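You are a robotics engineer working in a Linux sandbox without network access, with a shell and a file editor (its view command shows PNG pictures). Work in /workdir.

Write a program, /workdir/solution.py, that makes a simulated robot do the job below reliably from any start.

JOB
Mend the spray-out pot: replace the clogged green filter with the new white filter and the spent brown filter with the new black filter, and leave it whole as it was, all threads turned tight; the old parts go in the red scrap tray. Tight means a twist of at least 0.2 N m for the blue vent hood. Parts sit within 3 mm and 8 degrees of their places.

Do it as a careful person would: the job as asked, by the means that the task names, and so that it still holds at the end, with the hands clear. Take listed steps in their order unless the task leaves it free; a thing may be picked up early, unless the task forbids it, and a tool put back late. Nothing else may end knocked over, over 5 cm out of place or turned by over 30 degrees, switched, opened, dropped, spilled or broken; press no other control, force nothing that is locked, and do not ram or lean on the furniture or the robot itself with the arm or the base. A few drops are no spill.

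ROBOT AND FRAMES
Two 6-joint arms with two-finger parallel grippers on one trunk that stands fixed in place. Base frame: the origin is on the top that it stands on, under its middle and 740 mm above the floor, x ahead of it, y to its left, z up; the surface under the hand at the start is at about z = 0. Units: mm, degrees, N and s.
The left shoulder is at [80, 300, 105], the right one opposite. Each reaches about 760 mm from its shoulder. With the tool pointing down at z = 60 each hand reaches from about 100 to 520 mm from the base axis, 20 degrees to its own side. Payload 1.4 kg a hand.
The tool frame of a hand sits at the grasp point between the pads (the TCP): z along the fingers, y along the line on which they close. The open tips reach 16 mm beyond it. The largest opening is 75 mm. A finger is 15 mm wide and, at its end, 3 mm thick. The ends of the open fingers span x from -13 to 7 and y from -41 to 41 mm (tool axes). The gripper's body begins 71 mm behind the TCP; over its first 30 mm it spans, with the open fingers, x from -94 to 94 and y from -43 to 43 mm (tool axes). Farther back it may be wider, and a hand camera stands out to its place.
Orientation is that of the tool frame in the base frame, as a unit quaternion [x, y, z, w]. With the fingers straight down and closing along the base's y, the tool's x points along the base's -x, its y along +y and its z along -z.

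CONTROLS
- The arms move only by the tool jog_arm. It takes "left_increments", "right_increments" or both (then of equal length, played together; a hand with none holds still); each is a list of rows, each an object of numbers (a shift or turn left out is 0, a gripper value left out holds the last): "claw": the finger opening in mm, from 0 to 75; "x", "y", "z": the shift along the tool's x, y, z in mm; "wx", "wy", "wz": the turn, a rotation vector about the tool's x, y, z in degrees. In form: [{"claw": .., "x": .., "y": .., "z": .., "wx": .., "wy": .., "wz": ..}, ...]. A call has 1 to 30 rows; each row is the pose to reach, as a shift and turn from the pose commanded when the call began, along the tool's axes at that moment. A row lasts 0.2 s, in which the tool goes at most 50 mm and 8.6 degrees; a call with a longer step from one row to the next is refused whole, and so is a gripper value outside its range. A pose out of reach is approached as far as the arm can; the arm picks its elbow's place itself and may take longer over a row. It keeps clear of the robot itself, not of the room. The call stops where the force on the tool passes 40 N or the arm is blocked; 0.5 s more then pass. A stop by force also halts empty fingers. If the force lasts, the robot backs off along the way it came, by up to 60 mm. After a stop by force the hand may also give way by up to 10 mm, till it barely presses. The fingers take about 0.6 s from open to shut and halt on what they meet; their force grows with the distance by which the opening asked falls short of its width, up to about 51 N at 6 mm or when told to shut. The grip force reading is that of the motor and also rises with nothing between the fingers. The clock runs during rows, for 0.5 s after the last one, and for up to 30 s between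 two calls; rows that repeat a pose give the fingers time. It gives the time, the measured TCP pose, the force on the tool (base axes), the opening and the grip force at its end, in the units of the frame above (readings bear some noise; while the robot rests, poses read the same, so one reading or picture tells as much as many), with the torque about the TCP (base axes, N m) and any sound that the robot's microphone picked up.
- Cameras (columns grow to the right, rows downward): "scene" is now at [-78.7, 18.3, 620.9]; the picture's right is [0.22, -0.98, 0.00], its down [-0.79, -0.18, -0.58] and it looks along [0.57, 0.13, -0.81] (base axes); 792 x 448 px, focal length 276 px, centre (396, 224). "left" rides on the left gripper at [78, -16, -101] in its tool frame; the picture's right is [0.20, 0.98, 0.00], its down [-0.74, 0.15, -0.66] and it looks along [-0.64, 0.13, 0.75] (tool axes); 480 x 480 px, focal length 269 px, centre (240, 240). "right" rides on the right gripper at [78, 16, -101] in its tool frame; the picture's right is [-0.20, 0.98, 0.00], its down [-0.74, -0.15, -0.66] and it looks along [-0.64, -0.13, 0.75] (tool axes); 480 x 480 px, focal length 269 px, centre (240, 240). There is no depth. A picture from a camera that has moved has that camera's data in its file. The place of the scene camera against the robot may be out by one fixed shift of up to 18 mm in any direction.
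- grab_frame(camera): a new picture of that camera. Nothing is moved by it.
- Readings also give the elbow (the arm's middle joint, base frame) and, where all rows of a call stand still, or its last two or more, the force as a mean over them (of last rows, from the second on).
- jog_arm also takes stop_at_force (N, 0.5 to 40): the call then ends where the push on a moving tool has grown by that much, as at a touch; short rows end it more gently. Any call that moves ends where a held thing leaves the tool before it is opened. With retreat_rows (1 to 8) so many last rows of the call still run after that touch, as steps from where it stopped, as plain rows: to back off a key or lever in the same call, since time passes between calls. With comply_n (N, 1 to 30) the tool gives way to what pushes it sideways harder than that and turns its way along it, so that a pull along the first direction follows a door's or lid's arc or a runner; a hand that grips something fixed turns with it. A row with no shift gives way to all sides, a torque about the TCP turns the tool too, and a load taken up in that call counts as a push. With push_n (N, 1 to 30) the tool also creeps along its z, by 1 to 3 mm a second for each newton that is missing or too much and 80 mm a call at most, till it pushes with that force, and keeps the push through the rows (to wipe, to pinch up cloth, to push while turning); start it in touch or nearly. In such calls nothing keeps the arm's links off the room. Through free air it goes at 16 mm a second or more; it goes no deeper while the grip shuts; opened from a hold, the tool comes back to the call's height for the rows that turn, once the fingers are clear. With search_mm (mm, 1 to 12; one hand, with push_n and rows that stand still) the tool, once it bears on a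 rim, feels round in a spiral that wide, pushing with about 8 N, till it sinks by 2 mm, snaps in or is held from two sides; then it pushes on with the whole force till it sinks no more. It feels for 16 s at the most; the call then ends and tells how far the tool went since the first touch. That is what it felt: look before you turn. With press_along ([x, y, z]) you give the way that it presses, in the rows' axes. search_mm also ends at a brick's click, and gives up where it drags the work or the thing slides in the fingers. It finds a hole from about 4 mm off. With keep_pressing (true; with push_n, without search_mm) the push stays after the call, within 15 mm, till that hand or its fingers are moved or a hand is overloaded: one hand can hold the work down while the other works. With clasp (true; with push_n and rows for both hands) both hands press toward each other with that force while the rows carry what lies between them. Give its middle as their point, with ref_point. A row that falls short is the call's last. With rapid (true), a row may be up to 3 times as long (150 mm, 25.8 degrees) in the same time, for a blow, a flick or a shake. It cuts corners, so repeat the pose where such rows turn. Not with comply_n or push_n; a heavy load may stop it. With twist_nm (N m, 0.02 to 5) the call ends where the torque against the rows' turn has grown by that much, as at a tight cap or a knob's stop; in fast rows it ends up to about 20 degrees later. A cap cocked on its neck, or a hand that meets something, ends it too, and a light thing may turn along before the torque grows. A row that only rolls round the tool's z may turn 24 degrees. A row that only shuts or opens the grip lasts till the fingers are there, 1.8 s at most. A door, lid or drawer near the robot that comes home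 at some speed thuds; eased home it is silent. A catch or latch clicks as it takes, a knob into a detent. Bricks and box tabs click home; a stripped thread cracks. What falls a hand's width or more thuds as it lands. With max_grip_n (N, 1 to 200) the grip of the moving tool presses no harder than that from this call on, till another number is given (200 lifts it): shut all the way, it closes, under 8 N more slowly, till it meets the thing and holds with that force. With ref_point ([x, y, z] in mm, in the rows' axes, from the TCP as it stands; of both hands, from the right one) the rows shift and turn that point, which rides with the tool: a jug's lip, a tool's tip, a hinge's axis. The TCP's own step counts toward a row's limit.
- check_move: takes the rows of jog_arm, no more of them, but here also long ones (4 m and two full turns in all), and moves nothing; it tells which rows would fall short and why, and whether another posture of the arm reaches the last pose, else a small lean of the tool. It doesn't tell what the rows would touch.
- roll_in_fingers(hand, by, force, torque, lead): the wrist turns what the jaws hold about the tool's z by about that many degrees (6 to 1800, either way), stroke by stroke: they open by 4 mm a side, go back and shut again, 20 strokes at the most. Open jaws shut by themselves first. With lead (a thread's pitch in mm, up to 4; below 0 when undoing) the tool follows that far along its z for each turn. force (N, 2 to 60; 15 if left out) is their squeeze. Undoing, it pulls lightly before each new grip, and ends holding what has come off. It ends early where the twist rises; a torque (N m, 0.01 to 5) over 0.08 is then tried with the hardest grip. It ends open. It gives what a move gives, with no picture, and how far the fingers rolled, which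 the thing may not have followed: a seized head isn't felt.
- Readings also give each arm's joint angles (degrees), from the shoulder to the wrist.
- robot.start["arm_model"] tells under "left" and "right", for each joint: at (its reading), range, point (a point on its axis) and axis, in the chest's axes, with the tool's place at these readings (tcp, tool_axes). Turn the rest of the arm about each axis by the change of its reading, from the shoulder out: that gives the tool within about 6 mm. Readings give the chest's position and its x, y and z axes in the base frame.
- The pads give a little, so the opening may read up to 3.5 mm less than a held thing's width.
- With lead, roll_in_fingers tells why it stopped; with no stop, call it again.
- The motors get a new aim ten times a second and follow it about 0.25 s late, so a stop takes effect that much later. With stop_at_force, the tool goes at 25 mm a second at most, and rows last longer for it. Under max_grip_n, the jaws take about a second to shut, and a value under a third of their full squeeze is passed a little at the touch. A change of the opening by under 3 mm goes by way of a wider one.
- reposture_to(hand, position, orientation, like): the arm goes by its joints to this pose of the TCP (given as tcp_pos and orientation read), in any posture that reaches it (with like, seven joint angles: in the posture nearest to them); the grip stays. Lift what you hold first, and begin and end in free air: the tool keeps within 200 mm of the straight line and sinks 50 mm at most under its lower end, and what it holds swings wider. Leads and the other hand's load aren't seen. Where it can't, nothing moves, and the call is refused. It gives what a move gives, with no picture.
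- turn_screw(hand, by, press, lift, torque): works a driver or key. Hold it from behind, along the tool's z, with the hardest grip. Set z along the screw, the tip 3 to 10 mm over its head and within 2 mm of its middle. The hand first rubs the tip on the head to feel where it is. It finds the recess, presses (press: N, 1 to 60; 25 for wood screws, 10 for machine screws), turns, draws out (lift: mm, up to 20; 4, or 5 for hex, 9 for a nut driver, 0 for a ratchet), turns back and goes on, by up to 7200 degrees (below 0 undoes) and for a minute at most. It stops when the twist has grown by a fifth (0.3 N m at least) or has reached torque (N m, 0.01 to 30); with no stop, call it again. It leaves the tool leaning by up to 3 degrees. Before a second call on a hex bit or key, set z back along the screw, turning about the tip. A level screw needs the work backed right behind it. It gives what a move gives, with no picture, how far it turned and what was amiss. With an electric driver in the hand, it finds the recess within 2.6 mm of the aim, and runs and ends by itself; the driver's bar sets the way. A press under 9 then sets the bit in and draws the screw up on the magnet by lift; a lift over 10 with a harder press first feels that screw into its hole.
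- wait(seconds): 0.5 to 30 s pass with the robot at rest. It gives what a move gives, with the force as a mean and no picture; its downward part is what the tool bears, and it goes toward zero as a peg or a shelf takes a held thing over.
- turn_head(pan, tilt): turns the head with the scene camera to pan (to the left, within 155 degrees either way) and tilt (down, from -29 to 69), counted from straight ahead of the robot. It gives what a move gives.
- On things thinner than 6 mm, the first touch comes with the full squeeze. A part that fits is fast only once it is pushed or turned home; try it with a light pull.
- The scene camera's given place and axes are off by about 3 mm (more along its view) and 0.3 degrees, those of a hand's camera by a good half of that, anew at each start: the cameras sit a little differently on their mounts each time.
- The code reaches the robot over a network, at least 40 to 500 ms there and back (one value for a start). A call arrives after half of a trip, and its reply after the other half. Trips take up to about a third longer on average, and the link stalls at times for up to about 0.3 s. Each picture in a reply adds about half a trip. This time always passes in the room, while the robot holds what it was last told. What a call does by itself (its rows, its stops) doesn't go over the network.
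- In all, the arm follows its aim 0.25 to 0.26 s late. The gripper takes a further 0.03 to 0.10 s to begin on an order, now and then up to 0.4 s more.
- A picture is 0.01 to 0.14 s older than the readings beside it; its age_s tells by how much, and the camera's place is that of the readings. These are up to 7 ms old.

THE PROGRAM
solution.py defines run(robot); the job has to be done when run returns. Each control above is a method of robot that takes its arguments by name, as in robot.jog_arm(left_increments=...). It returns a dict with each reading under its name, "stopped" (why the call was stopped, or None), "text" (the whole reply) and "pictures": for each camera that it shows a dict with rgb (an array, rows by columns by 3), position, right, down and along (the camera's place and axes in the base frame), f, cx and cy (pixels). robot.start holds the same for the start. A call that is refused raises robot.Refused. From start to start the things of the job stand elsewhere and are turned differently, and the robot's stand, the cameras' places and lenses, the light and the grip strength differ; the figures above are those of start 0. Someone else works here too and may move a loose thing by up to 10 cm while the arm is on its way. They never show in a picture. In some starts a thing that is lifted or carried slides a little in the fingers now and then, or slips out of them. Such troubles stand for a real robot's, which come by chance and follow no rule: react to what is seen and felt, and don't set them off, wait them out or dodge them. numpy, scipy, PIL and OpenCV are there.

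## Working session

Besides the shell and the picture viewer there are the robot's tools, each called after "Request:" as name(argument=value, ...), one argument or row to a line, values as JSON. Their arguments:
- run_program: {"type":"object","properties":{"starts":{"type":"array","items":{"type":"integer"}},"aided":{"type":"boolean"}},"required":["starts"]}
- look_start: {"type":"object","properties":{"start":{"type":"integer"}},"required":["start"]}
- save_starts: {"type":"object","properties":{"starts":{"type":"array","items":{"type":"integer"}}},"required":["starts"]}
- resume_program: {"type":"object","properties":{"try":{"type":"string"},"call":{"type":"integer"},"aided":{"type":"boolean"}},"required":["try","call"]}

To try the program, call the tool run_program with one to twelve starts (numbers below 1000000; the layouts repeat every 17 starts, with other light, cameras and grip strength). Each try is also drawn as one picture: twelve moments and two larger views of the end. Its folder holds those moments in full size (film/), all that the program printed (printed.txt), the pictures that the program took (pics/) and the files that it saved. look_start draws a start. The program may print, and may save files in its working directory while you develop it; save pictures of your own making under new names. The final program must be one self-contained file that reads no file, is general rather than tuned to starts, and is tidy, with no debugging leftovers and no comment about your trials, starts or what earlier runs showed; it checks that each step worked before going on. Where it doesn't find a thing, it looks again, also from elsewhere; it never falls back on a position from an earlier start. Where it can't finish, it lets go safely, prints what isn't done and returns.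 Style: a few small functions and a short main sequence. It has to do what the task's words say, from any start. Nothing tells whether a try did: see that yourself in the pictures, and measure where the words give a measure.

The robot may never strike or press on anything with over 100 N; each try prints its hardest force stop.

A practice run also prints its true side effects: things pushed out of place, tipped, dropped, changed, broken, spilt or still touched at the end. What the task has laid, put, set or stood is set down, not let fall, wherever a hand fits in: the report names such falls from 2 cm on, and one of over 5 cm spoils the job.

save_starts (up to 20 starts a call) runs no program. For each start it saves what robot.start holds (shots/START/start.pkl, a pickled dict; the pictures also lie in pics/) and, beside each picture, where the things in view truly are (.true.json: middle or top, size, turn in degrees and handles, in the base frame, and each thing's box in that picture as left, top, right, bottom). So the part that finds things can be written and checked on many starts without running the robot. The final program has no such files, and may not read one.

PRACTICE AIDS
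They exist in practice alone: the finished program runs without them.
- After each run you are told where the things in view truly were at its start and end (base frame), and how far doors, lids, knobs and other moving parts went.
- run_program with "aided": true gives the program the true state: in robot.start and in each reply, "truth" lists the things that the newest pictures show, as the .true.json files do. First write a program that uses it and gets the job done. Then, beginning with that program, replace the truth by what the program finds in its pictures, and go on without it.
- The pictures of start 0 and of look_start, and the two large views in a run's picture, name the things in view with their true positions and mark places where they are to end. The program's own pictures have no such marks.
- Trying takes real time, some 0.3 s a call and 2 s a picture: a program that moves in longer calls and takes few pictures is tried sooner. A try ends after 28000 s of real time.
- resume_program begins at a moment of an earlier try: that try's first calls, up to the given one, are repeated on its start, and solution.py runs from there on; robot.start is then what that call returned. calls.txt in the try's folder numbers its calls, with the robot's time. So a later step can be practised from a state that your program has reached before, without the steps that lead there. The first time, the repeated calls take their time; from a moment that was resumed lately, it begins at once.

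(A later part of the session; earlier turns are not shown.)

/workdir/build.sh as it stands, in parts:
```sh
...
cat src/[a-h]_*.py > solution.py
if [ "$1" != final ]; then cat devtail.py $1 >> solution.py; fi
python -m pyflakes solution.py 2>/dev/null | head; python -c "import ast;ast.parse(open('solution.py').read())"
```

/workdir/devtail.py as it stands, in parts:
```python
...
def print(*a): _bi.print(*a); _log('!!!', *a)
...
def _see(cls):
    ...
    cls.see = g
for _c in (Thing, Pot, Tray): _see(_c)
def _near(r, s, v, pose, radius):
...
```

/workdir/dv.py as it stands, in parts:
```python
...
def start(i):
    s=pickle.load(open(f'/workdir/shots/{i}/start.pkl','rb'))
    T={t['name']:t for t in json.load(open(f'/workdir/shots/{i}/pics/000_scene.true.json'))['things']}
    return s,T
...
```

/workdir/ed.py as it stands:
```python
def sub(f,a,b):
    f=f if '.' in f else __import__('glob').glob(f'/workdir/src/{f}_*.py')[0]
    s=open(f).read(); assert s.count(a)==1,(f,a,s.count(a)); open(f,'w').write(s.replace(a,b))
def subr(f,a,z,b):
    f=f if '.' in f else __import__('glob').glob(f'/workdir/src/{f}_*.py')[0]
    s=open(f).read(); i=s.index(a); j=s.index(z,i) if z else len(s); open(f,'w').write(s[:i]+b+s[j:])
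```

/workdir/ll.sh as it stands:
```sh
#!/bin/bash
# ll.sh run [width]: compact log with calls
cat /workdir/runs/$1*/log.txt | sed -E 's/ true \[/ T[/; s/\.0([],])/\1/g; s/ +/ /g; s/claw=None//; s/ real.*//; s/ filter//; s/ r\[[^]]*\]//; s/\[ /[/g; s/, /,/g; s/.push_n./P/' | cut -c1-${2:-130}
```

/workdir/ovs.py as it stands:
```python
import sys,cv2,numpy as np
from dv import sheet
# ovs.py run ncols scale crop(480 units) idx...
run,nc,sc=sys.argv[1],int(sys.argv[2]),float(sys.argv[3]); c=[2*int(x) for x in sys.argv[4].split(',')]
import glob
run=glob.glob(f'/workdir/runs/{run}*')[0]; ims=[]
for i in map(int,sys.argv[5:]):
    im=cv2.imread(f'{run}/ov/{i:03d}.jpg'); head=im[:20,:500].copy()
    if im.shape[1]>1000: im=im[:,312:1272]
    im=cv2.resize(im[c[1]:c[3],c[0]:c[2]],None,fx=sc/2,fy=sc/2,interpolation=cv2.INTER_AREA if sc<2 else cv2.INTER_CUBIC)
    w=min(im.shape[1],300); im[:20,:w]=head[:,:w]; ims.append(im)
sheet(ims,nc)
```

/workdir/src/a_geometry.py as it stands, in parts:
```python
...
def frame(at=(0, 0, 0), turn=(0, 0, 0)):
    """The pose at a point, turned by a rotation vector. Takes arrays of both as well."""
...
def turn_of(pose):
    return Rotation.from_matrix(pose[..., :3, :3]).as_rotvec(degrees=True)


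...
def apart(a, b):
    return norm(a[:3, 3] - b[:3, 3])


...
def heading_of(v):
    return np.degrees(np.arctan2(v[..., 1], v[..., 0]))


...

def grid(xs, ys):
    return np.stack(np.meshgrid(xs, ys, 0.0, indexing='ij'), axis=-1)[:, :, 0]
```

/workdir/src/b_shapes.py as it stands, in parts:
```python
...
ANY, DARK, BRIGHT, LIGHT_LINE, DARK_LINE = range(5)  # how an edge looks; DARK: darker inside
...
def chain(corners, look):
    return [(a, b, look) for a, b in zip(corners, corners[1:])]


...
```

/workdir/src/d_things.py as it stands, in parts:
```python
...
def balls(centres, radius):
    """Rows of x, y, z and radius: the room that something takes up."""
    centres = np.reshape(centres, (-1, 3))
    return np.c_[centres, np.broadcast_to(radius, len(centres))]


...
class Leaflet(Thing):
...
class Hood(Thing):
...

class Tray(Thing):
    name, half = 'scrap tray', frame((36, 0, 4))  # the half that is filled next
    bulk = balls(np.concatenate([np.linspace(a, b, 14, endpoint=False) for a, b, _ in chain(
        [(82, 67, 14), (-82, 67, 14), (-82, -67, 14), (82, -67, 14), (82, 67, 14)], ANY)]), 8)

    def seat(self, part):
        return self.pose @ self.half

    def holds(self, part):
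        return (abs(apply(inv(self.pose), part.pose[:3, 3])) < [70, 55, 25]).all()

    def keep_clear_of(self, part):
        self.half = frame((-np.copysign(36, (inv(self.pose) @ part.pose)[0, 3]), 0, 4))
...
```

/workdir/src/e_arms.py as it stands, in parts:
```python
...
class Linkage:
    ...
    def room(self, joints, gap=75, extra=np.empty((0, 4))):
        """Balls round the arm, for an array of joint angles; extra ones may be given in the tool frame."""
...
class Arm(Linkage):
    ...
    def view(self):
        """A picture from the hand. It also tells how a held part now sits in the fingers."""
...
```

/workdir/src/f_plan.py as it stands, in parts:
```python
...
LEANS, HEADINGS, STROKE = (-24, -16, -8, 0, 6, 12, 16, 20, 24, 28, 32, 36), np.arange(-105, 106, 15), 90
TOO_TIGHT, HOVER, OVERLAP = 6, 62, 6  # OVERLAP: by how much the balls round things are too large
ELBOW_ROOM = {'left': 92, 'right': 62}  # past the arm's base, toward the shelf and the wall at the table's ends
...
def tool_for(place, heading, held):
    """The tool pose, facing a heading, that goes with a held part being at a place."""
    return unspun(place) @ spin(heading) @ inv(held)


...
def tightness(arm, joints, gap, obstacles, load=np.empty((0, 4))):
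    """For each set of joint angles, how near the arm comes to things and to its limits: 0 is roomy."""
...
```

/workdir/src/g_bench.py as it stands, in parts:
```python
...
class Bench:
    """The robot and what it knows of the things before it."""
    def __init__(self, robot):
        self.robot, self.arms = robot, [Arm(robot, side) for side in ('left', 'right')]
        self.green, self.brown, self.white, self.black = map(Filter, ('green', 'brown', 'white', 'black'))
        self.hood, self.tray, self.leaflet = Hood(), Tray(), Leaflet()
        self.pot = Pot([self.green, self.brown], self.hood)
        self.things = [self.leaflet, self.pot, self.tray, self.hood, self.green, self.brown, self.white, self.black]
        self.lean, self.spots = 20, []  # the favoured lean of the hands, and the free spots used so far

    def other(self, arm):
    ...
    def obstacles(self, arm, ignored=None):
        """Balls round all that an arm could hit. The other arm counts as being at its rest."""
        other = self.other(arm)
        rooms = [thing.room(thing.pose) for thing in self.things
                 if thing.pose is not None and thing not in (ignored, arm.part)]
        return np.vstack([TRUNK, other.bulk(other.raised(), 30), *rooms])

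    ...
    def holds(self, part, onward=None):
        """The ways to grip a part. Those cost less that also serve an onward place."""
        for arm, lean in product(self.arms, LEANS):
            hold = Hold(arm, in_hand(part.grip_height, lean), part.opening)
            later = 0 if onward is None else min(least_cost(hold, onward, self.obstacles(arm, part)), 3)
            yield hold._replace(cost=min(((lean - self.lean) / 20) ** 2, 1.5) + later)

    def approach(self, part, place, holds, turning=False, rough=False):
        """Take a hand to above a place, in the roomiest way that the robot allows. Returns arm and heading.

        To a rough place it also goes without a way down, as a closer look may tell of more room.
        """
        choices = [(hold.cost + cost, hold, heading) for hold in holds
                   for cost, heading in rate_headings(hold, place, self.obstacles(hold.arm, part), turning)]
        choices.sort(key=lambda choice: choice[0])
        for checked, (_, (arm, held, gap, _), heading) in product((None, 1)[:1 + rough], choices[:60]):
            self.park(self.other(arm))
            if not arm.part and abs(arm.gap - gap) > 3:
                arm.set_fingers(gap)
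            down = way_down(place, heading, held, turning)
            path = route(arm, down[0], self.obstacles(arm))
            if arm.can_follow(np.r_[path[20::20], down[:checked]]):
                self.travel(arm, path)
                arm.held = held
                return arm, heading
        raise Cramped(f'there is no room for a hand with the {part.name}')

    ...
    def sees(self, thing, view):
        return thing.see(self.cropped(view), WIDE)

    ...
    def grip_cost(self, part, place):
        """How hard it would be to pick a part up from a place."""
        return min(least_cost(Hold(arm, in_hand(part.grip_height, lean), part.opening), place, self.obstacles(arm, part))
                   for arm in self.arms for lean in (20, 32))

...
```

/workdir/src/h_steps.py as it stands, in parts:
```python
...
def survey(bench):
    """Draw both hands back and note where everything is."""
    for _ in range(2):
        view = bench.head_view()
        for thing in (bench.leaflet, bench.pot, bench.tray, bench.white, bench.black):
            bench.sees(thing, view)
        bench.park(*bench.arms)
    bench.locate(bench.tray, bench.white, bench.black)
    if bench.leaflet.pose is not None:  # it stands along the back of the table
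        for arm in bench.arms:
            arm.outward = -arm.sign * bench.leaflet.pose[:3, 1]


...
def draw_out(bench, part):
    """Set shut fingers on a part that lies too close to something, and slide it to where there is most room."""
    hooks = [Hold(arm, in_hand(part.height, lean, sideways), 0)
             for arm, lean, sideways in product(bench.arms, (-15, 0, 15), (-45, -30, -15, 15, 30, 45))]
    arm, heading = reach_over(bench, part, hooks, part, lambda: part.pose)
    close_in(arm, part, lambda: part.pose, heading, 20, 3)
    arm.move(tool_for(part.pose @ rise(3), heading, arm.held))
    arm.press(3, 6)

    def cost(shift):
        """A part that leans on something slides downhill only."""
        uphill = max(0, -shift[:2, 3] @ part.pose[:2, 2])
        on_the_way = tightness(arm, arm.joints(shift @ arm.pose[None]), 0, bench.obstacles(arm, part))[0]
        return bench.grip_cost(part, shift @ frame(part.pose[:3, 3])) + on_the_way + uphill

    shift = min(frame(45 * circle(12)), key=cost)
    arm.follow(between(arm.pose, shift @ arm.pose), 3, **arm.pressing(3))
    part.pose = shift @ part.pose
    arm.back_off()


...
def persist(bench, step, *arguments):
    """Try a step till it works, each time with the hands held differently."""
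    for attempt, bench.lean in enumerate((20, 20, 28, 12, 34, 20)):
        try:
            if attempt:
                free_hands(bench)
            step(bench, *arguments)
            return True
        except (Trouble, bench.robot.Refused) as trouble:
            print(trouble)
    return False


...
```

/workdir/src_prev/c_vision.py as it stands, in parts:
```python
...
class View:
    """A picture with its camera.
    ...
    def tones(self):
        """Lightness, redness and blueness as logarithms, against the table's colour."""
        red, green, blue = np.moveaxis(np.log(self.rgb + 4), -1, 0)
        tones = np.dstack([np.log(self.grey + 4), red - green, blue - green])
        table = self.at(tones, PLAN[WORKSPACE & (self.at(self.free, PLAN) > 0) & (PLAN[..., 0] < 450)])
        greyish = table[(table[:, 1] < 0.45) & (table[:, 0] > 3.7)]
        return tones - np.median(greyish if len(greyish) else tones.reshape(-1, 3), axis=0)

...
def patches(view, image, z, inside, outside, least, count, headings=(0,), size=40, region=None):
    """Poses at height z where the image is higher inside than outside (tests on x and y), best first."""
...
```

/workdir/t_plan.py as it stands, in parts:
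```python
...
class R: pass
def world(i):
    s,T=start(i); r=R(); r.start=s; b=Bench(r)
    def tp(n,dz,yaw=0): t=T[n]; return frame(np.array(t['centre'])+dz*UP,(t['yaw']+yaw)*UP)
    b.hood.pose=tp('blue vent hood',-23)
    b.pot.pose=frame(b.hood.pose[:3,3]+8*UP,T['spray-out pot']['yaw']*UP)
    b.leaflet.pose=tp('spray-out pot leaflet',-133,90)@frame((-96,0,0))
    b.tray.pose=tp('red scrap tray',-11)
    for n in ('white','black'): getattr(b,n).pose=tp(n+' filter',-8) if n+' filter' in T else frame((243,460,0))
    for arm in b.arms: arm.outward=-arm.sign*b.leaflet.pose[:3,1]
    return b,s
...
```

```bash
cd /workdir && ./ll.sh 032_start350 150 | grep -v -E "TEXT stops|claw=64|claw=75" | head -90
```

```text
== survey [] #4
 v4 #5 NO leaflet m=-1.00 None 
 v4 #5 pot m=0.73 [328.4 -42.1 114.2] t[-0. -0.7] h-98 
 v4 #5 scrap tray m=-1.00 [327.5 -252.5 0. ] t[0. 0.] h-68 
 v4 #5 white m=0.80 [327. -41.9 115.7] t[0.3 -0.4] h-98 tones [51. -3. 6.] rim 20
 v4 #5 black m=0.56 [357. 68.4 8.1] t[-2.4 4.7] h-0 tones [-90. -1. 8.] rim -35
 #6 t401 l n13  p[268.9 298.5 208.2] e[-1.1 -1.5 -1.8] F[1.6,0.2,2.9] T[0,-0.01,0.02] g74.5 
 #7 t402 r n1  p[270.2 -299.5 210. ] e[0.2 0.5 0. ] F[2.5,0.3,1.5] T[-0.01,-0.03,-0.05] g54.7 
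 v5 #8 leaflet m=0.90 [450.9 -28.7 7.5] t[0. -0.1] h-3 
 v5 #8 pot m=0.73 [327.5 -42.1 114.9] t[-0. -0.5] h-100 
 v5 #8 scrap tray m=-1.00 [327.5 -252.5 0. ] t[0. 0.] h-68 
 v5 #8 white m=0.80 [326.2 -41.7 116.5] t[0.7 -0.1] h-100 tones [54. -3. 6.] rim 23
 v5 #8 black m=0.56 [356.8 68.8 9.2] t[-0.3 3.3] h-0 tones [-91. 0. 8.] rim -24
== bring ['black','pot'] #8
== pick_up ['black'] #8
== draw_out ['black'] #8
 #9 t420 l n2 claw=0 p[267.9 298.6 208.3] e[-1. 0.1 0.1] F[-0.3,-0.3,-0.3] T[-0.03,0.02,0] g0.0 
 #11 t424 l n16  p[359.9 78. 97.4] e[1.3 -0.3 1.1] F[-1.1,0.8,1.2] T[0.06,-0.08,-0.03] g0.0 
 approach left lean 0 side -45 heading 7 rel 45 to [356.8 68.8 9.2]
 v6 #12 black m=0.58 [346. 67.4 -1.1] t[-0. -2.4] h-0 tones [-65. -1. 9.] rim 9
 #14 t429 l n2  p[346.1 77.1 84.3] e[-0.3 -0.1 -1.3] F[4.2,-0.7,-0.4] T[0.04,0.03,-0.03] g0.0 
 approach left lean -15 side -45 heading 21 rel 60 to [346. 67.4 -1.1]
 v7 #15 black m=0.55 [346.6 68.3 0.8] t[0.1 -2.7] h-0 tones [-42. -1. 9.] rim 29
 #17 t434 l n4  p[346.7 77.4 46.4] e[-0.2 -0.6 0.9] F[-2.7,-0.1,1.3] T[-0.02,0.09,-0.01] g0.0 
 v8 #18 black m=0.63 [344.3 68.6 1. ] t[-0.2 -2.9] h-0 tones [-41. -1. 6.] rim 27
 #19 t436 l n2  p[343.6 77.4 30.2] e[-0.7 -1.1 1.6] F[0.1,0.2,1.6] T[-0.02,0.06,0] g0.0 
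 #20 t438 l n7  {P: 3} p[343.8 75.6 26.1] e[0.2 -1.8 -4.1] F[-1.1,0.9,6.1] T[0.05,-0.02,0.02] g0.0 
 #21 t442 l n16  {P: 3} p[345. 117. 25.] e[1.2 -3.6 -1.1] F[1.9,-2.3,3.1] T[-0.01,-0.04,0.06] g0.0 
 #22 t445 l n8  p[344. 119.2 77.2] e[-1. 2.2 -10.3] F[-1.9,1.2,-2.1] T[-0.05,-0.04,-0.05] g0.0 
!!! there is no room for a hand with the black
== free_hands [] #22
 #23 t446 l n2 claw=0 p[344.1 119.2 77.3] e[0.1 0. 0.1] F[0.5,0.1,-1.3] T[-0.07,-0.04,-0.03] g0.0 
 #24 t447 l n2  p[344.1 119.5 88. ] e[0. 0.3 0.5] F[0.6,-0.7,-1.3] T[-0.09,-0.01,0.01] g0.0 
== bring ['black','pot'] #24
== pick_up ['black'] #24
== draw_out ['black'] #24
 #26 t450 l n5  p[343. 122.3 88.3] e[-1.1 -0.7 0.2] F[4.4,0.6,0.4] T[-0.03,0.06,0.03] g0.0 
 approach left lean 15 side -45 heading -18 rel 15 to [344.3 113.6 1. ]
 v9 #27 NO black m=0.18 None 
 v10 #28 NO black m=0.07 None 
 v11 #29 black m=0.57 [360.7 108.3 3.7] t[0.2 -0.5] h-0 tones [-85. 1. 7.] rim -24
 #31 t463 l n3  p[358.8 119.1 91. ] e[-0.2 1.7 0.1] F[3.2,0.8,0.4] T[-0.03,0.05,-0.04] g0.0 
 approach left lean 15 side -45 heading -3 rel 30 to [360.7 108.3 3.7]
 v12 #32 black m=0.67 [346.1 106.6 -0.6] t[0.2 -2.2] h-0 tones [-58. -1. 9.] rim 27
 #34 t468 l n5  p[343.6 114.4 45.2] e[-0. -1.3 0.7] F[-1.8,0,2.1] T[0.01,0.04,-0.02] g0.0 
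 v13 #35 black m=0.68 [343.3 106.9 1. ] t[0.7 -1.6] h-0 tones [-62. -2. 14.] rim -11
 #36 t469 l n1  p[342.1 115.4 44.9] e[1. -0.4 -1.3] F[2.2,-0.3,-1.9] T[-0.03,-0.08,-0.01] g0.0 
 v14 #37 black m=0.68 [343.6 106.7 1.5] t[0.6 -1.9] h-0 tones [-63. -3. 15.] rim -9
 #38 t471 l n2  p[340.1 116.3 30. ] e[-1. 0.6 0.3] F[-2.4,0.7,1.2] T[-0.01,-0.03,-0.03] g0.0 
 #39 t473 l n7  {P: 3} p[342.8 115.1 23.9] e[2.7 -1.2 -6.1] F[-0.2,0.5,4.2] T[0.03,0.05,0.05] g0.0 
 #40 t477 l n15  {P: 3} p[323.2 146.4 22.2] e[2.9 -7.7 -1.7] F[3.2,-2.8,5.1] T[-0.06,0.01,0.04] g0.0 
 #41 t480 l n9  p[318.7 151.1 74.5] e[-4.5 4.7 -12. ] F[-0.6,1.3,-2.7] T[-0.08,-0.09,-0.06] g0.0 
 #44 t485 l n12  p[319.6 149.1 82.6] e[1.9 -1.3 0.3] F[0.2,-1,-2.2] T[-0.03,-0.03,0.06] g64.4 
 approach left lean 32 side 0 heading -61 rel -30 to [321.1 145.7 1.5]
 v15 #45 black m=0.66 [324.6 140.6 0.5] t[0.1 -1.7] h-0 tones [-132. 1. 3.] rim -36
 #47 t490 l n4  p[319.6 147.2 39.8] e[-1.7 1.8 0.6] F[-0.8,-0.5,1.9] T[-0.04,0.06,0.01] g64.4 
 v16 #48 black m=0.65 [322.7 140.8 0.4] t[0.4 -1.4] h-0 tones [-139. 2. 4.] rim -50
 #50 t495 l n2  p[322. 145.1 27.6] e[2.5 -0.5 8.4] F[-6.4,2.2,12.3] T[0.25,-0.22,0.16] g64.1 fell short
 STOP fell short None
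 v17 #51 black m=0.64 [322. 140.4 -0.4] t[0.6 -1.1] h-0 tones [-140. 3. 4.] rim -44
!!! the hand does not come to the black
== free_hands [] #51
 #53 t500 l n7  p[320.7 144.8 74.5] e[-2.2 -0.4 -6.7] F[1.1,-0.3,-1.6] T[0,-0.06,0.02] g74.9 
== bring ['black','pot'] #53
== pick_up ['black'] #53
 #56 t505 l n1  p[319.7 145.3 80.4] e[0.8 0.2 -0. ] F[-2.7,0.2,-0.8] T[0.01,-0.02,0] g65.9 
 approach left lean 32 side 0 heading -61 rel -30 to [322. 140.4 -0.4]
 v18 #57 black m=0.64 [325.3 140. 0.2] t[0. -1.6] h-0 tones [-130. 3. 4.] rim -45
 #59 t510 l n4  p[320.7 145.8 38.1] e[-1.3 0.9 -0.9] F[3,-1.4,0.5] T[0.02,0.04,0.01] g64.4 
 v19 #60 black m=0.66 [323.5 140.3 0.4] t[0.4 -1.5] h-0 tones [-147. 2. 5.] rim -51
 #62 t515 l n2  p[322.6 144.9 28. ] e[2.3 -0.2 8.8] F[-4.1,1.8,10.3] T[0.23,-0.17,0.1] g64.1 fell short
 STOP fell short None
 v20 #63 black m=0.62 [322.3 140.1 -0.1] t[0.6 -1.3] h-0 tones [-144. 3. 5.] rim -49
!!! the hand does not come to the black
== free_hands [] #63
 #65 t520 l n7  p[323.1 145.9 76.9] e[0.2 1.4 -4.1] F[-1.1,0.1,-2.3] T[-0.01,-0.07,0.05] g74.9 
== bring ['black','pot'] #65
== pick_up ['black'] #65
 #68 t525 l n1  p[319.2 144.8 80.9] e[-0. 0. 0.2] F[3.2,-1,0.8] T[-0.03,-0.04,0.01] g64.4 
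 approach left lean 32 side 0 heading -61 rel -30 to [322.3 140.1 -0.1]
 v21 #69 black m=0.66 [324.6 138.4 0.5] t[0.1 -1.6] h-0 tones [-132. 2. 4.] rim -49
 #71 t530 l n4  p[319.8 144.4 39.4] e[-1.5 1. 0.1] F[-0.3,0.6,2.1] T[0.04,0.05,0.02] g64.4 
 v22 #72 black m=0.69 [323.2 139.4 0.5] t[0.3 -1.4] h-0 tones [-141. 2. 5.] rim -52
 #74 t535 l n2  p[321.7 143.6 27.8] e[1.6 -0.7 8.6] F[-5.4,2.1,12.5] T[0.32,-0.23,0.13] g64.1 fell short
 STOP fell short None
 v23 #75 black m=0.62 [323.2 139.3 -0.4] t[0.5 -1.3] h-0 tones [-151. 3. 4.] rim -51
!!! the hand does not come to the black
== free_hands [] #75
 #77 t540 l n7  p[321.2 143.5 74.8] e[-1.5 0.6 -6.5] F[-0.7,0.5,-3.6] T[0.02,-0.04,0.01] g74.9 
== bring ['black','pot'] #77
```

```bash
cd /workdir && python ovs.py 032_start350 3 0.55 0,0,960,960 12 15 17; cp pics/z.png pics/z1.png; python ovs.py 031_start526 3 0.55 0,0,960,960 46 47 63; python -c "
from PIL import Image
a,b=Image.open('pics/z1.png'),Image.open('pics/z.png'); o=Image.new('RGB',(a.width,a.height*2)); o.paste(a,(0,0)); o.paste(b,(0,a.height)); o.save('pics/z.png')"
```

```text
(no output)
```

View /workdir/pics/z.png

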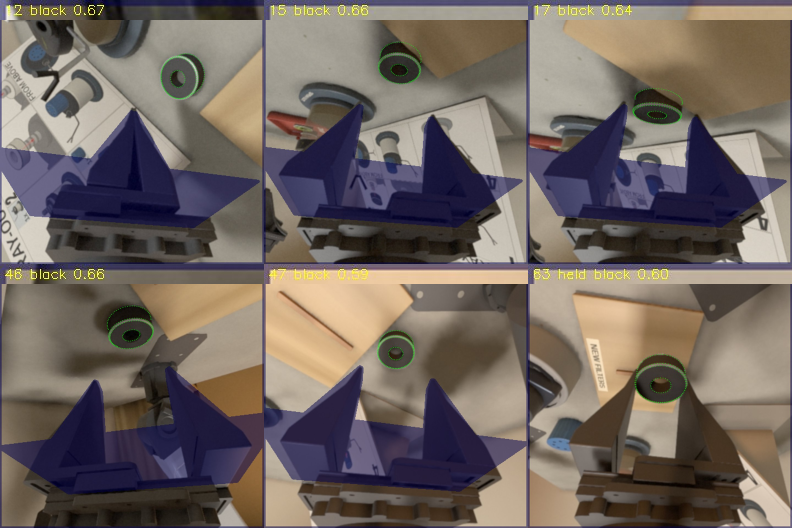

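```bash
cd /workdir; export OMP_NUM_THREADS=1 OPENBLAS_NUM_THREADS=1; python - <<'E'
from ed import *
sub('d','''class Tray(Thing):
    name, half = 'scrap tray', frame((36, 0, 4))  # the half that is filled next
    bulk = balls(np.concatenate([np.linspace(a, b, 14, endpoint=False) for a, b, _ in chain(
        [(82, 67, 14), (-82, 67, 14), (-82, -67, 14), (82, -67, 14), (82, 67, 14)], ANY)]), 8)
''','''class Board(Thing):
    """The new filters come on it. Its edge is in the way of a finger."""
    name, bulk = 'board', balls(rectangle(78, 58, -7), 8)

    def see(self, view, radius):
        def within(margin):
            return lambda x, y: (abs(x) < 85 + margin) & (abs(y) < 65 + margin)

        found = patches(view, -view.tones[..., 2].clip(-0.3, 0), 9, within(0),
                        lambda x, y: within(15)(x, y) & ~within(0)(x, y), 0.14, 1, range(0, 180, 4), 130)
        self.pose = found[0] if found else self.pose
        return bool(found)


class Tray(Thing):
    name, half = 'scrap tray', frame((36, 0, 4))  # the half that is filled next
    bulk = balls(rectangle(82, 67, 14), 8)
''')
sub('a','''def grid(xs, ys):''','''def rectangle(x, y, z):
    """Points all round a level rectangle with a corner at x, y, z."""
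    corners = np.array([(x, y, z), (-x, y, z), (-x, -y, z), (x, -y, z)])
    return np.linspace(corners, np.roll(corners, 1, axis=0), 14, endpoint=False).reshape(-1, 3)


def grid(xs, ys):''')
sub('g',"""        self.hood, self.tray, self.leaflet = Hood(), Tray(), Leaflet()
""","""        self.hood, self.tray, self.board, self.leaflet = Hood(), Tray(), Board(), Leaflet()
""")
sub('g',"""        self.things = [self.leaflet, self.pot, self.tray, self.hood, self.green, self.brown, self.white, self.black]
        self.lean, self.spots = 20, []  # the favoured lean of the hands, and the free spots used so far
""","""        self.things = [self.leaflet, self.pot, self.tray, self.board, self.white, self.black,
                       self.hood, self.green, self.brown]
        self.spots, self.failures = [], []  # the free spots used so far, and the tool poses at each trouble
""")
sub('g',"((lean - self.lean) / 20)","((lean - BEST_LEAN) / 20)")
sub('f',"TOO_TIGHT, HOVER, OVERLAP = 6, 62, 6 ","BEST_LEAN, HOVER = 20, 62\nTOO_TIGHT, OVERLAP = 6, 6 ")
sub('g',"""        choices = [(hold.cost + cost, hold, heading) for hold in holds
""","""        choices = [(hold.cost + cost + self.misgivings(tool_for(place, heading, hold.held)), hold, heading)
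                   for hold in holds
""")
sub('g',"    def approach(self,",'''    def misgivings(self, tool):
        """A cost for each time that a hand has failed in about this pose."""
        return 2 * sum(apart(tool, pose) < 80 and norm(turn_of(inv(pose) @ tool)) < 35 for pose in self.failures)

    def approach(self,''')
sub('h',"for thing in (bench.leaflet, bench.pot, bench.tray, bench.white, bench.black):","for thing in (bench.leaflet, bench.pot, bench.tray, bench.board, bench.white, bench.black):")
sub('h',"    for attempt, bench.lean in enumerate((20, 20, 28, 12, 34, 20)):","    for attempt in range(7):")
sub('h',"            print(trouble)\n","            print(trouble)\n            bench.failures += [arm.pose for arm in bench.arms]\n")
subr('h',"    def cost(shift):","    shift = min(",'''    def cost(shift):
        joints, load = arm.joints(shift @ arm.pose[None]), part.room(arm.held)
        return (tightness(arm, joints, 0, bench.obstacles(arm, part), load)[0]
                + bench.grip_cost(part, shift @ frame(part.pose[:3, 3])))

''')
sub('t_plan.py',"    for arm in b.arms: arm.outward","    if 'filter board' in T: b.board.pose=tp('filter board',2)\n    for arm in b.arms: arm.outward")
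sub('devtail.py',"for _c in (Thing, Pot, Tray): _see(_c)","for _c in (Thing, Pot, Tray, Board): _see(_c)")
E
cat > t_tmp.py <<'E'
from t_plan import *
np.set_printoptions(precision=0,suppress=True,linewidth=200)
import glob
for i in sorted(int(p.split('/')[1]) for p in glob.glob('shots/*/start.pkl')):
    s,T=start(i); r=R(); r.start=s; b=Bench(r)
    v=View(s['pictures']['scene']); b.sees(b.leaflet,v); t0=time.time(); ok=b.sees(b.board,v); t=T.get('filter board')
    print(i, t and t['centre'][:2], 'NO' if not ok else (b.board.pose[:2,3]-t['centre'][:2], round((heading_of(b.board.pose[:,0])-t['yaw']+90)%180-90)) if t else b.board.pose[:3,3], '%.1f'%(time.time()-t0))
E
python t_tmp.py
```

```text
0 [224.0, 218.0] (array([-4., -8.]), 1) 10.2
1 [282.0, 234.0] (array([ 6., 14.]), -2) 9.1
2 [204.0, 353.0] NO 8.1
3 [343.0, 243.0] (array([ 2., -8.]), -2) 8.1
4 [301.0, 190.0] (array([4., 2.]), -1) 8.5
5 [215.0, 265.0] (array([ 2., -5.]), 2) 9.4
6 [233.0, 200.0] (array([2., 2.]), 2) 9.2
7 [241.0, 226.0] (array([-6.,  2.]), 0) 8.7
8 [296.0, 224.0] (array([ 2., -6.]), 2) 8.4
9 [284.0, 243.0] (array([ 4., -3.]), 0) 8.8
10 [310.0, 239.0] (array([-10.,  -2.]), 2) 8.9
11 [214.0, 195.0] (array([6., 5.]), -3) 9.0
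12 [310.0, 193.0] (array([15., -6.]), 0) 9.3
13 [267.0, 227.0] (array([ 8., -7.]), 1) 9.0
14 [219.0, 274.0] (array([-4.,  8.]), -2) 8.0
15 [249.0, 262.0] (array([4., 8.]), -1) 8.1
16 [103.0, 110.0] (array([-6., -2.]), 0) 8.1
17 [224.0, 218.0] (array([-9.,  2.]), 1) 8.1
18 [282.0, 234.0] (array([-2., -4.]), -2) 8.9
19 [204.0, 353.0] NO 8.9
20 [343.0, 243.0] (array([ 4., -3.]), -2) 9.0
21 [301.0, 190.0] (array([ -1., -10.]), -1) 8.7
22 [215.0, 265.0] (array([ 0., 12.]), 2) 6.9
23 [233.0, 200.0] (array([-0.,  8.]), 2) 6.6
24 [241.0, 226.0] (array([4., 4.]), 0) 7.0
25 [296.0, 224.0] (array([-4.,  6.]), 2) 6.6
26 [284.0, 243.0] (array([ 8., -3.]), 0) 6.5
27 [310.0, 239.0] (array([8., 1.]), -2) 6.9
28 [214.0, 195.0] (array([-4.,  0.]), -3) 8.5
29 [310.0, 193.0] (array([10., 12.]), 0) 7.2
30 [267.0, 227.0] (array([ 0., -2.]), 1) 6.9
31 [219.0, 274.0] (array([1., 1.]), -2) 6.5
32 [249.0, 262.0] (array([4., 3.]), -1) 6.4
```

```bash
cd /workdir; ls; wc -l src/*.py; cat build.sh; cat src/a_*.py src/b_*.py
```

```text
__pycache__
an1.py
build.sh
dev.py
devtail.py
dv.py
ed.py
exp1.py
exp10.py
exp11.py
exp2.py
exp3.py
exp4.py
exp5.py
exp6.py
exp7.py
exp8.py
exp9.py
geo.py
geo2.py
geo3.py
kin.py
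lg.py
ll.sh
lo.sh
lying.pkl
lying2.pkl
mkset.py
o1.txt
o2.txt
ovs.py
pics
runs
sep.pkl
set.pkl
shots
show.py
solution.py
src
src_old
src_prev
start0
t_black.py
t_chk.py
t_chk2.py
t_cls.py
t_col.py
t_dark.py
t_dark2.py
t_dark3.py
t_drops.py
t_head.py
t_leaf.py
t_leaf2.py
t_ly.py
t_map.py
t_meas.py
t_off.py
t_plan.py
t_pol.py
t_potchain.py
t_potfit.py
t_potsearch.py
t_rw.py
t_scene.py
t_scene2.py
t_sep.py
t_spot.py
t_tmp.py
t_tmp2.py
t_tray.py
t_tw.py
t_white.py
t_white2.py
t_wide.py
t_worst.py
tile.py
v1.py
vis0.py
  106 src/a_geometry.py
   88 src/b_shapes.py
  153 src/c_vision.py
  244 src/d_things.py
  185 src/e_arms.py
   89 src/f_plan.py
  151 src/g_bench.py
  319 src/h_steps.py
 1335 total
#!/bin/bash
# build.sh [final | extra dev file]
cd /workdir
cat src/[a-h]_*.py > solution.py
if [ "$1" != final ]; then cat devtail.py $1 >> solution.py; fi
python -m pyflakes solution.py 2>/dev/null | head; python -c "import ast;ast.parse(open('solution.py').read())"
"""Mend the spray-out pot: hood off, old filters to the scrap tray, new ones on, hood tight.

The head camera finds things roughly. Every grip and fit is then aimed with the hand's own camera,
by matching the outline of the thing to the picture, because the arms' readings are millimetres
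and degrees off. The hands lean outward, as the wrist cannot point straight down at the height of
the hood, and so the hood is turned in strokes of the whole hand about the hood's axis.

Poses are 4 x 4 matrices; units are mm, degrees, N and N m.
"""
from functools import cached_property
from itertools import islice, product
from typing import NamedTuple

import cv2
import numpy as np
from numpy.linalg import inv, norm
from scipy import ndimage
from scipy.optimize import least_squares
from scipy.spatial.distance import cdist
from scipy.spatial.transform import Rotation


class Trouble(Exception):
    """A step did not work."""


class Cramped(Trouble):
    """There is no room for the hand."""


# ---------------------------------------------------------------- geometry

AHEAD, LEFT, UP = np.eye(3)


def frame(at=(0, 0, 0), turn=(0, 0, 0)):
    """The pose at a point, turned by a rotation vector. Takes arrays of both as well."""
    at, turn = np.broadcast_arrays(at, turn)
    pose = np.zeros(at.shape[:-1] + (4, 4))
    axes = Rotation.from_rotvec(np.radians(turn).reshape(-1, 3)).as_matrix()
    pose[..., :3, :3], pose[..., :3, 3], pose[..., 3, 3] = axes.reshape(at.shape + (3,)), at, 1
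    return pose


def spin(angle, axis=UP):
    return frame(turn=np.multiply.outer(angle, axis))


def rise(height):
    return frame(np.multiply.outer(height, UP))


def turn_of(pose):
    return Rotation.from_matrix(pose[..., :3, :3]).as_rotvec(degrees=True)


def apply(pose, points):
    return np.asarray(points, float) @ pose[:3, :3].T + pose[:3, 3]


def upright(at, axis=UP):
    """The pose at a point with z along an axis, reached by the least tilt."""
    return frame(at, angle_between(axis, UP) * unit(np.cross(UP, axis)))


def unspun(pose):
    return upright(pose[:3, 3], pose[:3, 2])


def between(start, end, count=100):
    """Poses on the straight way from one pose to another."""
    share, change = np.linspace(0, 1, count)[:, None], inv(start) @ end
    return start @ frame(share * change[:3, 3], share * turn_of(change))


def apart(a, b):
    return norm(a[:3, 3] - b[:3, 3])


def unit(v):
    return v / (norm(v, axis=-1, keepdims=True) + 1e-9)


def heading_of(v):
    return np.degrees(np.arctan2(v[..., 1], v[..., 0]))


def angle_between(a, b):
    return np.degrees(np.arccos(np.clip(unit(a) @ unit(b), -1, 1)))


def circle(count):
    angles = np.linspace(0, 2 * np.pi, count, endpoint=False)
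    return np.c_[np.cos(angles), np.sin(angles), np.zeros(count)]


def rectangle(x, y, z):
    """Points all round a level rectangle with a corner at x, y, z."""
    corners = np.array([(x, y, z), (-x, y, z), (-x, -y, z), (x, -y, z)])
    return np.linspace(corners, np.roll(corners, 1, axis=0), 14, endpoint=False).reshape(-1, 3)


def grid(xs, ys):
    return np.stack(np.meshgrid(xs, ys, 0.0, indexing='ij'), axis=-1)[:, :, 0]


# ---------------------------------------------------------------- shapes

ANY, DARK, BRIGHT, LIGHT_LINE, DARK_LINE = range(5)  # how an edge looks; DARK: darker inside


class Shape:
    """The edges that a thing shows. They run anticlockwise as seen, with the thing on their left.

    drums (x, radius, bottom, top) are solid and hide edges; rings (x, y, radius, z, look) are level
    circles; sides (x, radius, bottom, top, look) are a drum's contours; lines are (start, end, look).
    """

    def __init__(self, drums=(), rings=(), sides=(), lines=()):
        self.drums, self.rings, self.sides, self.lines = drums, rings, sides, lines

    def topped(self, other, z):
        """This shape with another one set on it at a height."""
        return Shape([*self.drums, *(np.array(other.drums) + [0, 0, z, z])],
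                     [*self.rings, *((x, y, radius, level + z, look) for x, y, radius, level, look in other.rings)],
                     [*self.sides, *((x, radius, low + z, high + z, look) for x, radius, low, high, look in other.sides)])

    def edges(self, eye):
        """Points, directions and looks of the edges that are visible from eye."""
        runs, lines = [], list(self.lines)
        for x, y, radius, z, look in self.rings:
            out = circle(int(np.clip(3 * radius, 10, 72)))
            runs.append(([x, y, z] + radius * out, out[:, [1, 0, 2]] * [-1, 1, 0], [look] * len(out)))
        for (x, radius, bottom, top, look), way in product(self.sides, (1, -1)):
            to_eye = eye[:2] - [x, 0]
            angle = np.arctan2(to_eye[1], to_eye[0]) + way * np.arccos(min(radius / norm(to_eye), 1))
            ends = [(x + radius * np.cos(angle), radius * np.sin(angle), z) for z in (bottom, top)]
            lines.append((*ends[::way], look))
        for start, end, look in lines:
            span = np.subtract(end, start)
            count = int(np.clip(norm(span) / 3, 2, 16))
            along = (np.arange(count)[:, None] + 0.5) / count
            runs.append((start + along * span, np.tile(unit(span), (count, 1)), [look] * count))
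        points, directions, looks = (np.concatenate(column) for column in zip(*runs))
        seen, ray = np.ones(len(points), bool), eye - points
        for x, radius, bottom, top in self.drums:
            enter, leave = np.sort(([bottom + 0.4, top - 0.4] - points[:, 2:]) / ray[:, 2:]).clip(0, 1).T
            off = points[:, :2] - [x, 0]
            nearest = np.clip(-(off * ray[:, :2]).sum(1) / (ray[:, :2] ** 2).sum(1), enter, leave)
            seen &= (leave <= enter) | (norm(off + nearest[:, None] * ray[:, :2], axis=1) > radius - 0.4)
        return points[seen], directions[seen], looks[seen]


def chain(corners, look):
    return [(a, b, look) for a, b in zip(corners, corners[1:])]


# The pot's origin is the foot of its post, on top of the threaded neck; x points away from the fork.
POST_FOOT, POST_HEIGHT, HOOD_SEAT, THREAD_LENGTH = 106, 33, -8, 6
POT_DRUMS = [(0, 8, 0, 31), (0, 24, -8, 0), (-17, 48, -24, -10.5), (-17, 43, -84, -24), (-17, 47, -96, -83),
             (-17, 66, -106, -96)]
POT_RINGS = [(-17, 0, 47.8, -10.7, ANY), (-17, 0, 47.9, -23.7, DARK), (-17, 0, 66.2, -96.4, ANY),
             (-17, 0, 66, -106, DARK), (-17, 0, 47, -96.3, DARK)]
POT_SIDES = [(-17, 48, -24, -10, ANY)]
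HOODED_POT = Shape(POT_DRUMS + [(0, 29, -8, 44)], POT_RINGS, POT_SIDES)
OPEN_POT = Shape(POT_DRUMS, POT_RINGS + [(0, 0, 8, z, DARK_LINE) for z in (7, 15, 23)], POT_SIDES + [(0, 8, 0, 30, ANY)])
BARE_POT = Shape(POT_DRUMS, OPEN_POT.rings + [(0, 0, 24, 0, ANY)], OPEN_POT.sides)

# A filter's and the hood's origin is the middle of its underside.
FILTER_DRUMS = [(0, 22.2, 0.5, 15.2)]
WHITE_FILTER = Shape(FILTER_DRUMS, [(0, 0, 22.3, 15.1, ANY), (0, 0, 8.8, 14.9, DARK), (0, 0, 22.4, 0, ANY)],
                     [(0, 22, 2, 14, ANY)])
DARK_FILTER = Shape(FILTER_DRUMS, [(0, 0, 21.5, 16, DARK), (0, 0, 22.5, 14.2, BRIGHT), (0, 0, 8.8, 14.9, ANY),
                                   (0, 0, 22.4, 1.3, DARK)], [(0, 21.3, 2, 14, ANY)])
HOOD = Shape([(0, 28.6, 0, 45.5)],
             [(0, 0, 28.7, 45.3, ANY), (0, 0, 29.3, 0.5, ANY), (0, 0, 25, 0, BRIGHT)]
             + [(x, y, 3, 46, DARK) for x, y, _ in 17 * circle(8)],
             [(0, 29, 2, 44, ANY)])

# The leaflet's origin is the middle of its foot; it leans back toward x.
LEAFLET_TOP, LEAFLET_SIDE = np.array([151, 0, 263]), 213 * LEFT
LEAFLET = Shape(lines=chain([LEAFLET_SIDE, -LEAFLET_SIDE, LEAFLET_TOP - LEAFLET_SIDE, LEAFLET_TOP + LEAFLET_SIDE,
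                             LEAFLET_SIDE], BRIGHT))

# The contour of one finger in the tool frame, y counted outward from its pad.
FINGER = np.array([[-44.5, 0.7, -34.6], [-6.9, 0, 14.5], [5.6, 0, 15.2], [7.1, 2.1, 14.1], [7.7, 6.6, -13.4],
                   [-4.6, 31.7, -46.1]])


def finger_contours(gap):
    one = FINGER + gap / 2 * LEFT
    return one[::-1], one * [1, -1, 1]
```

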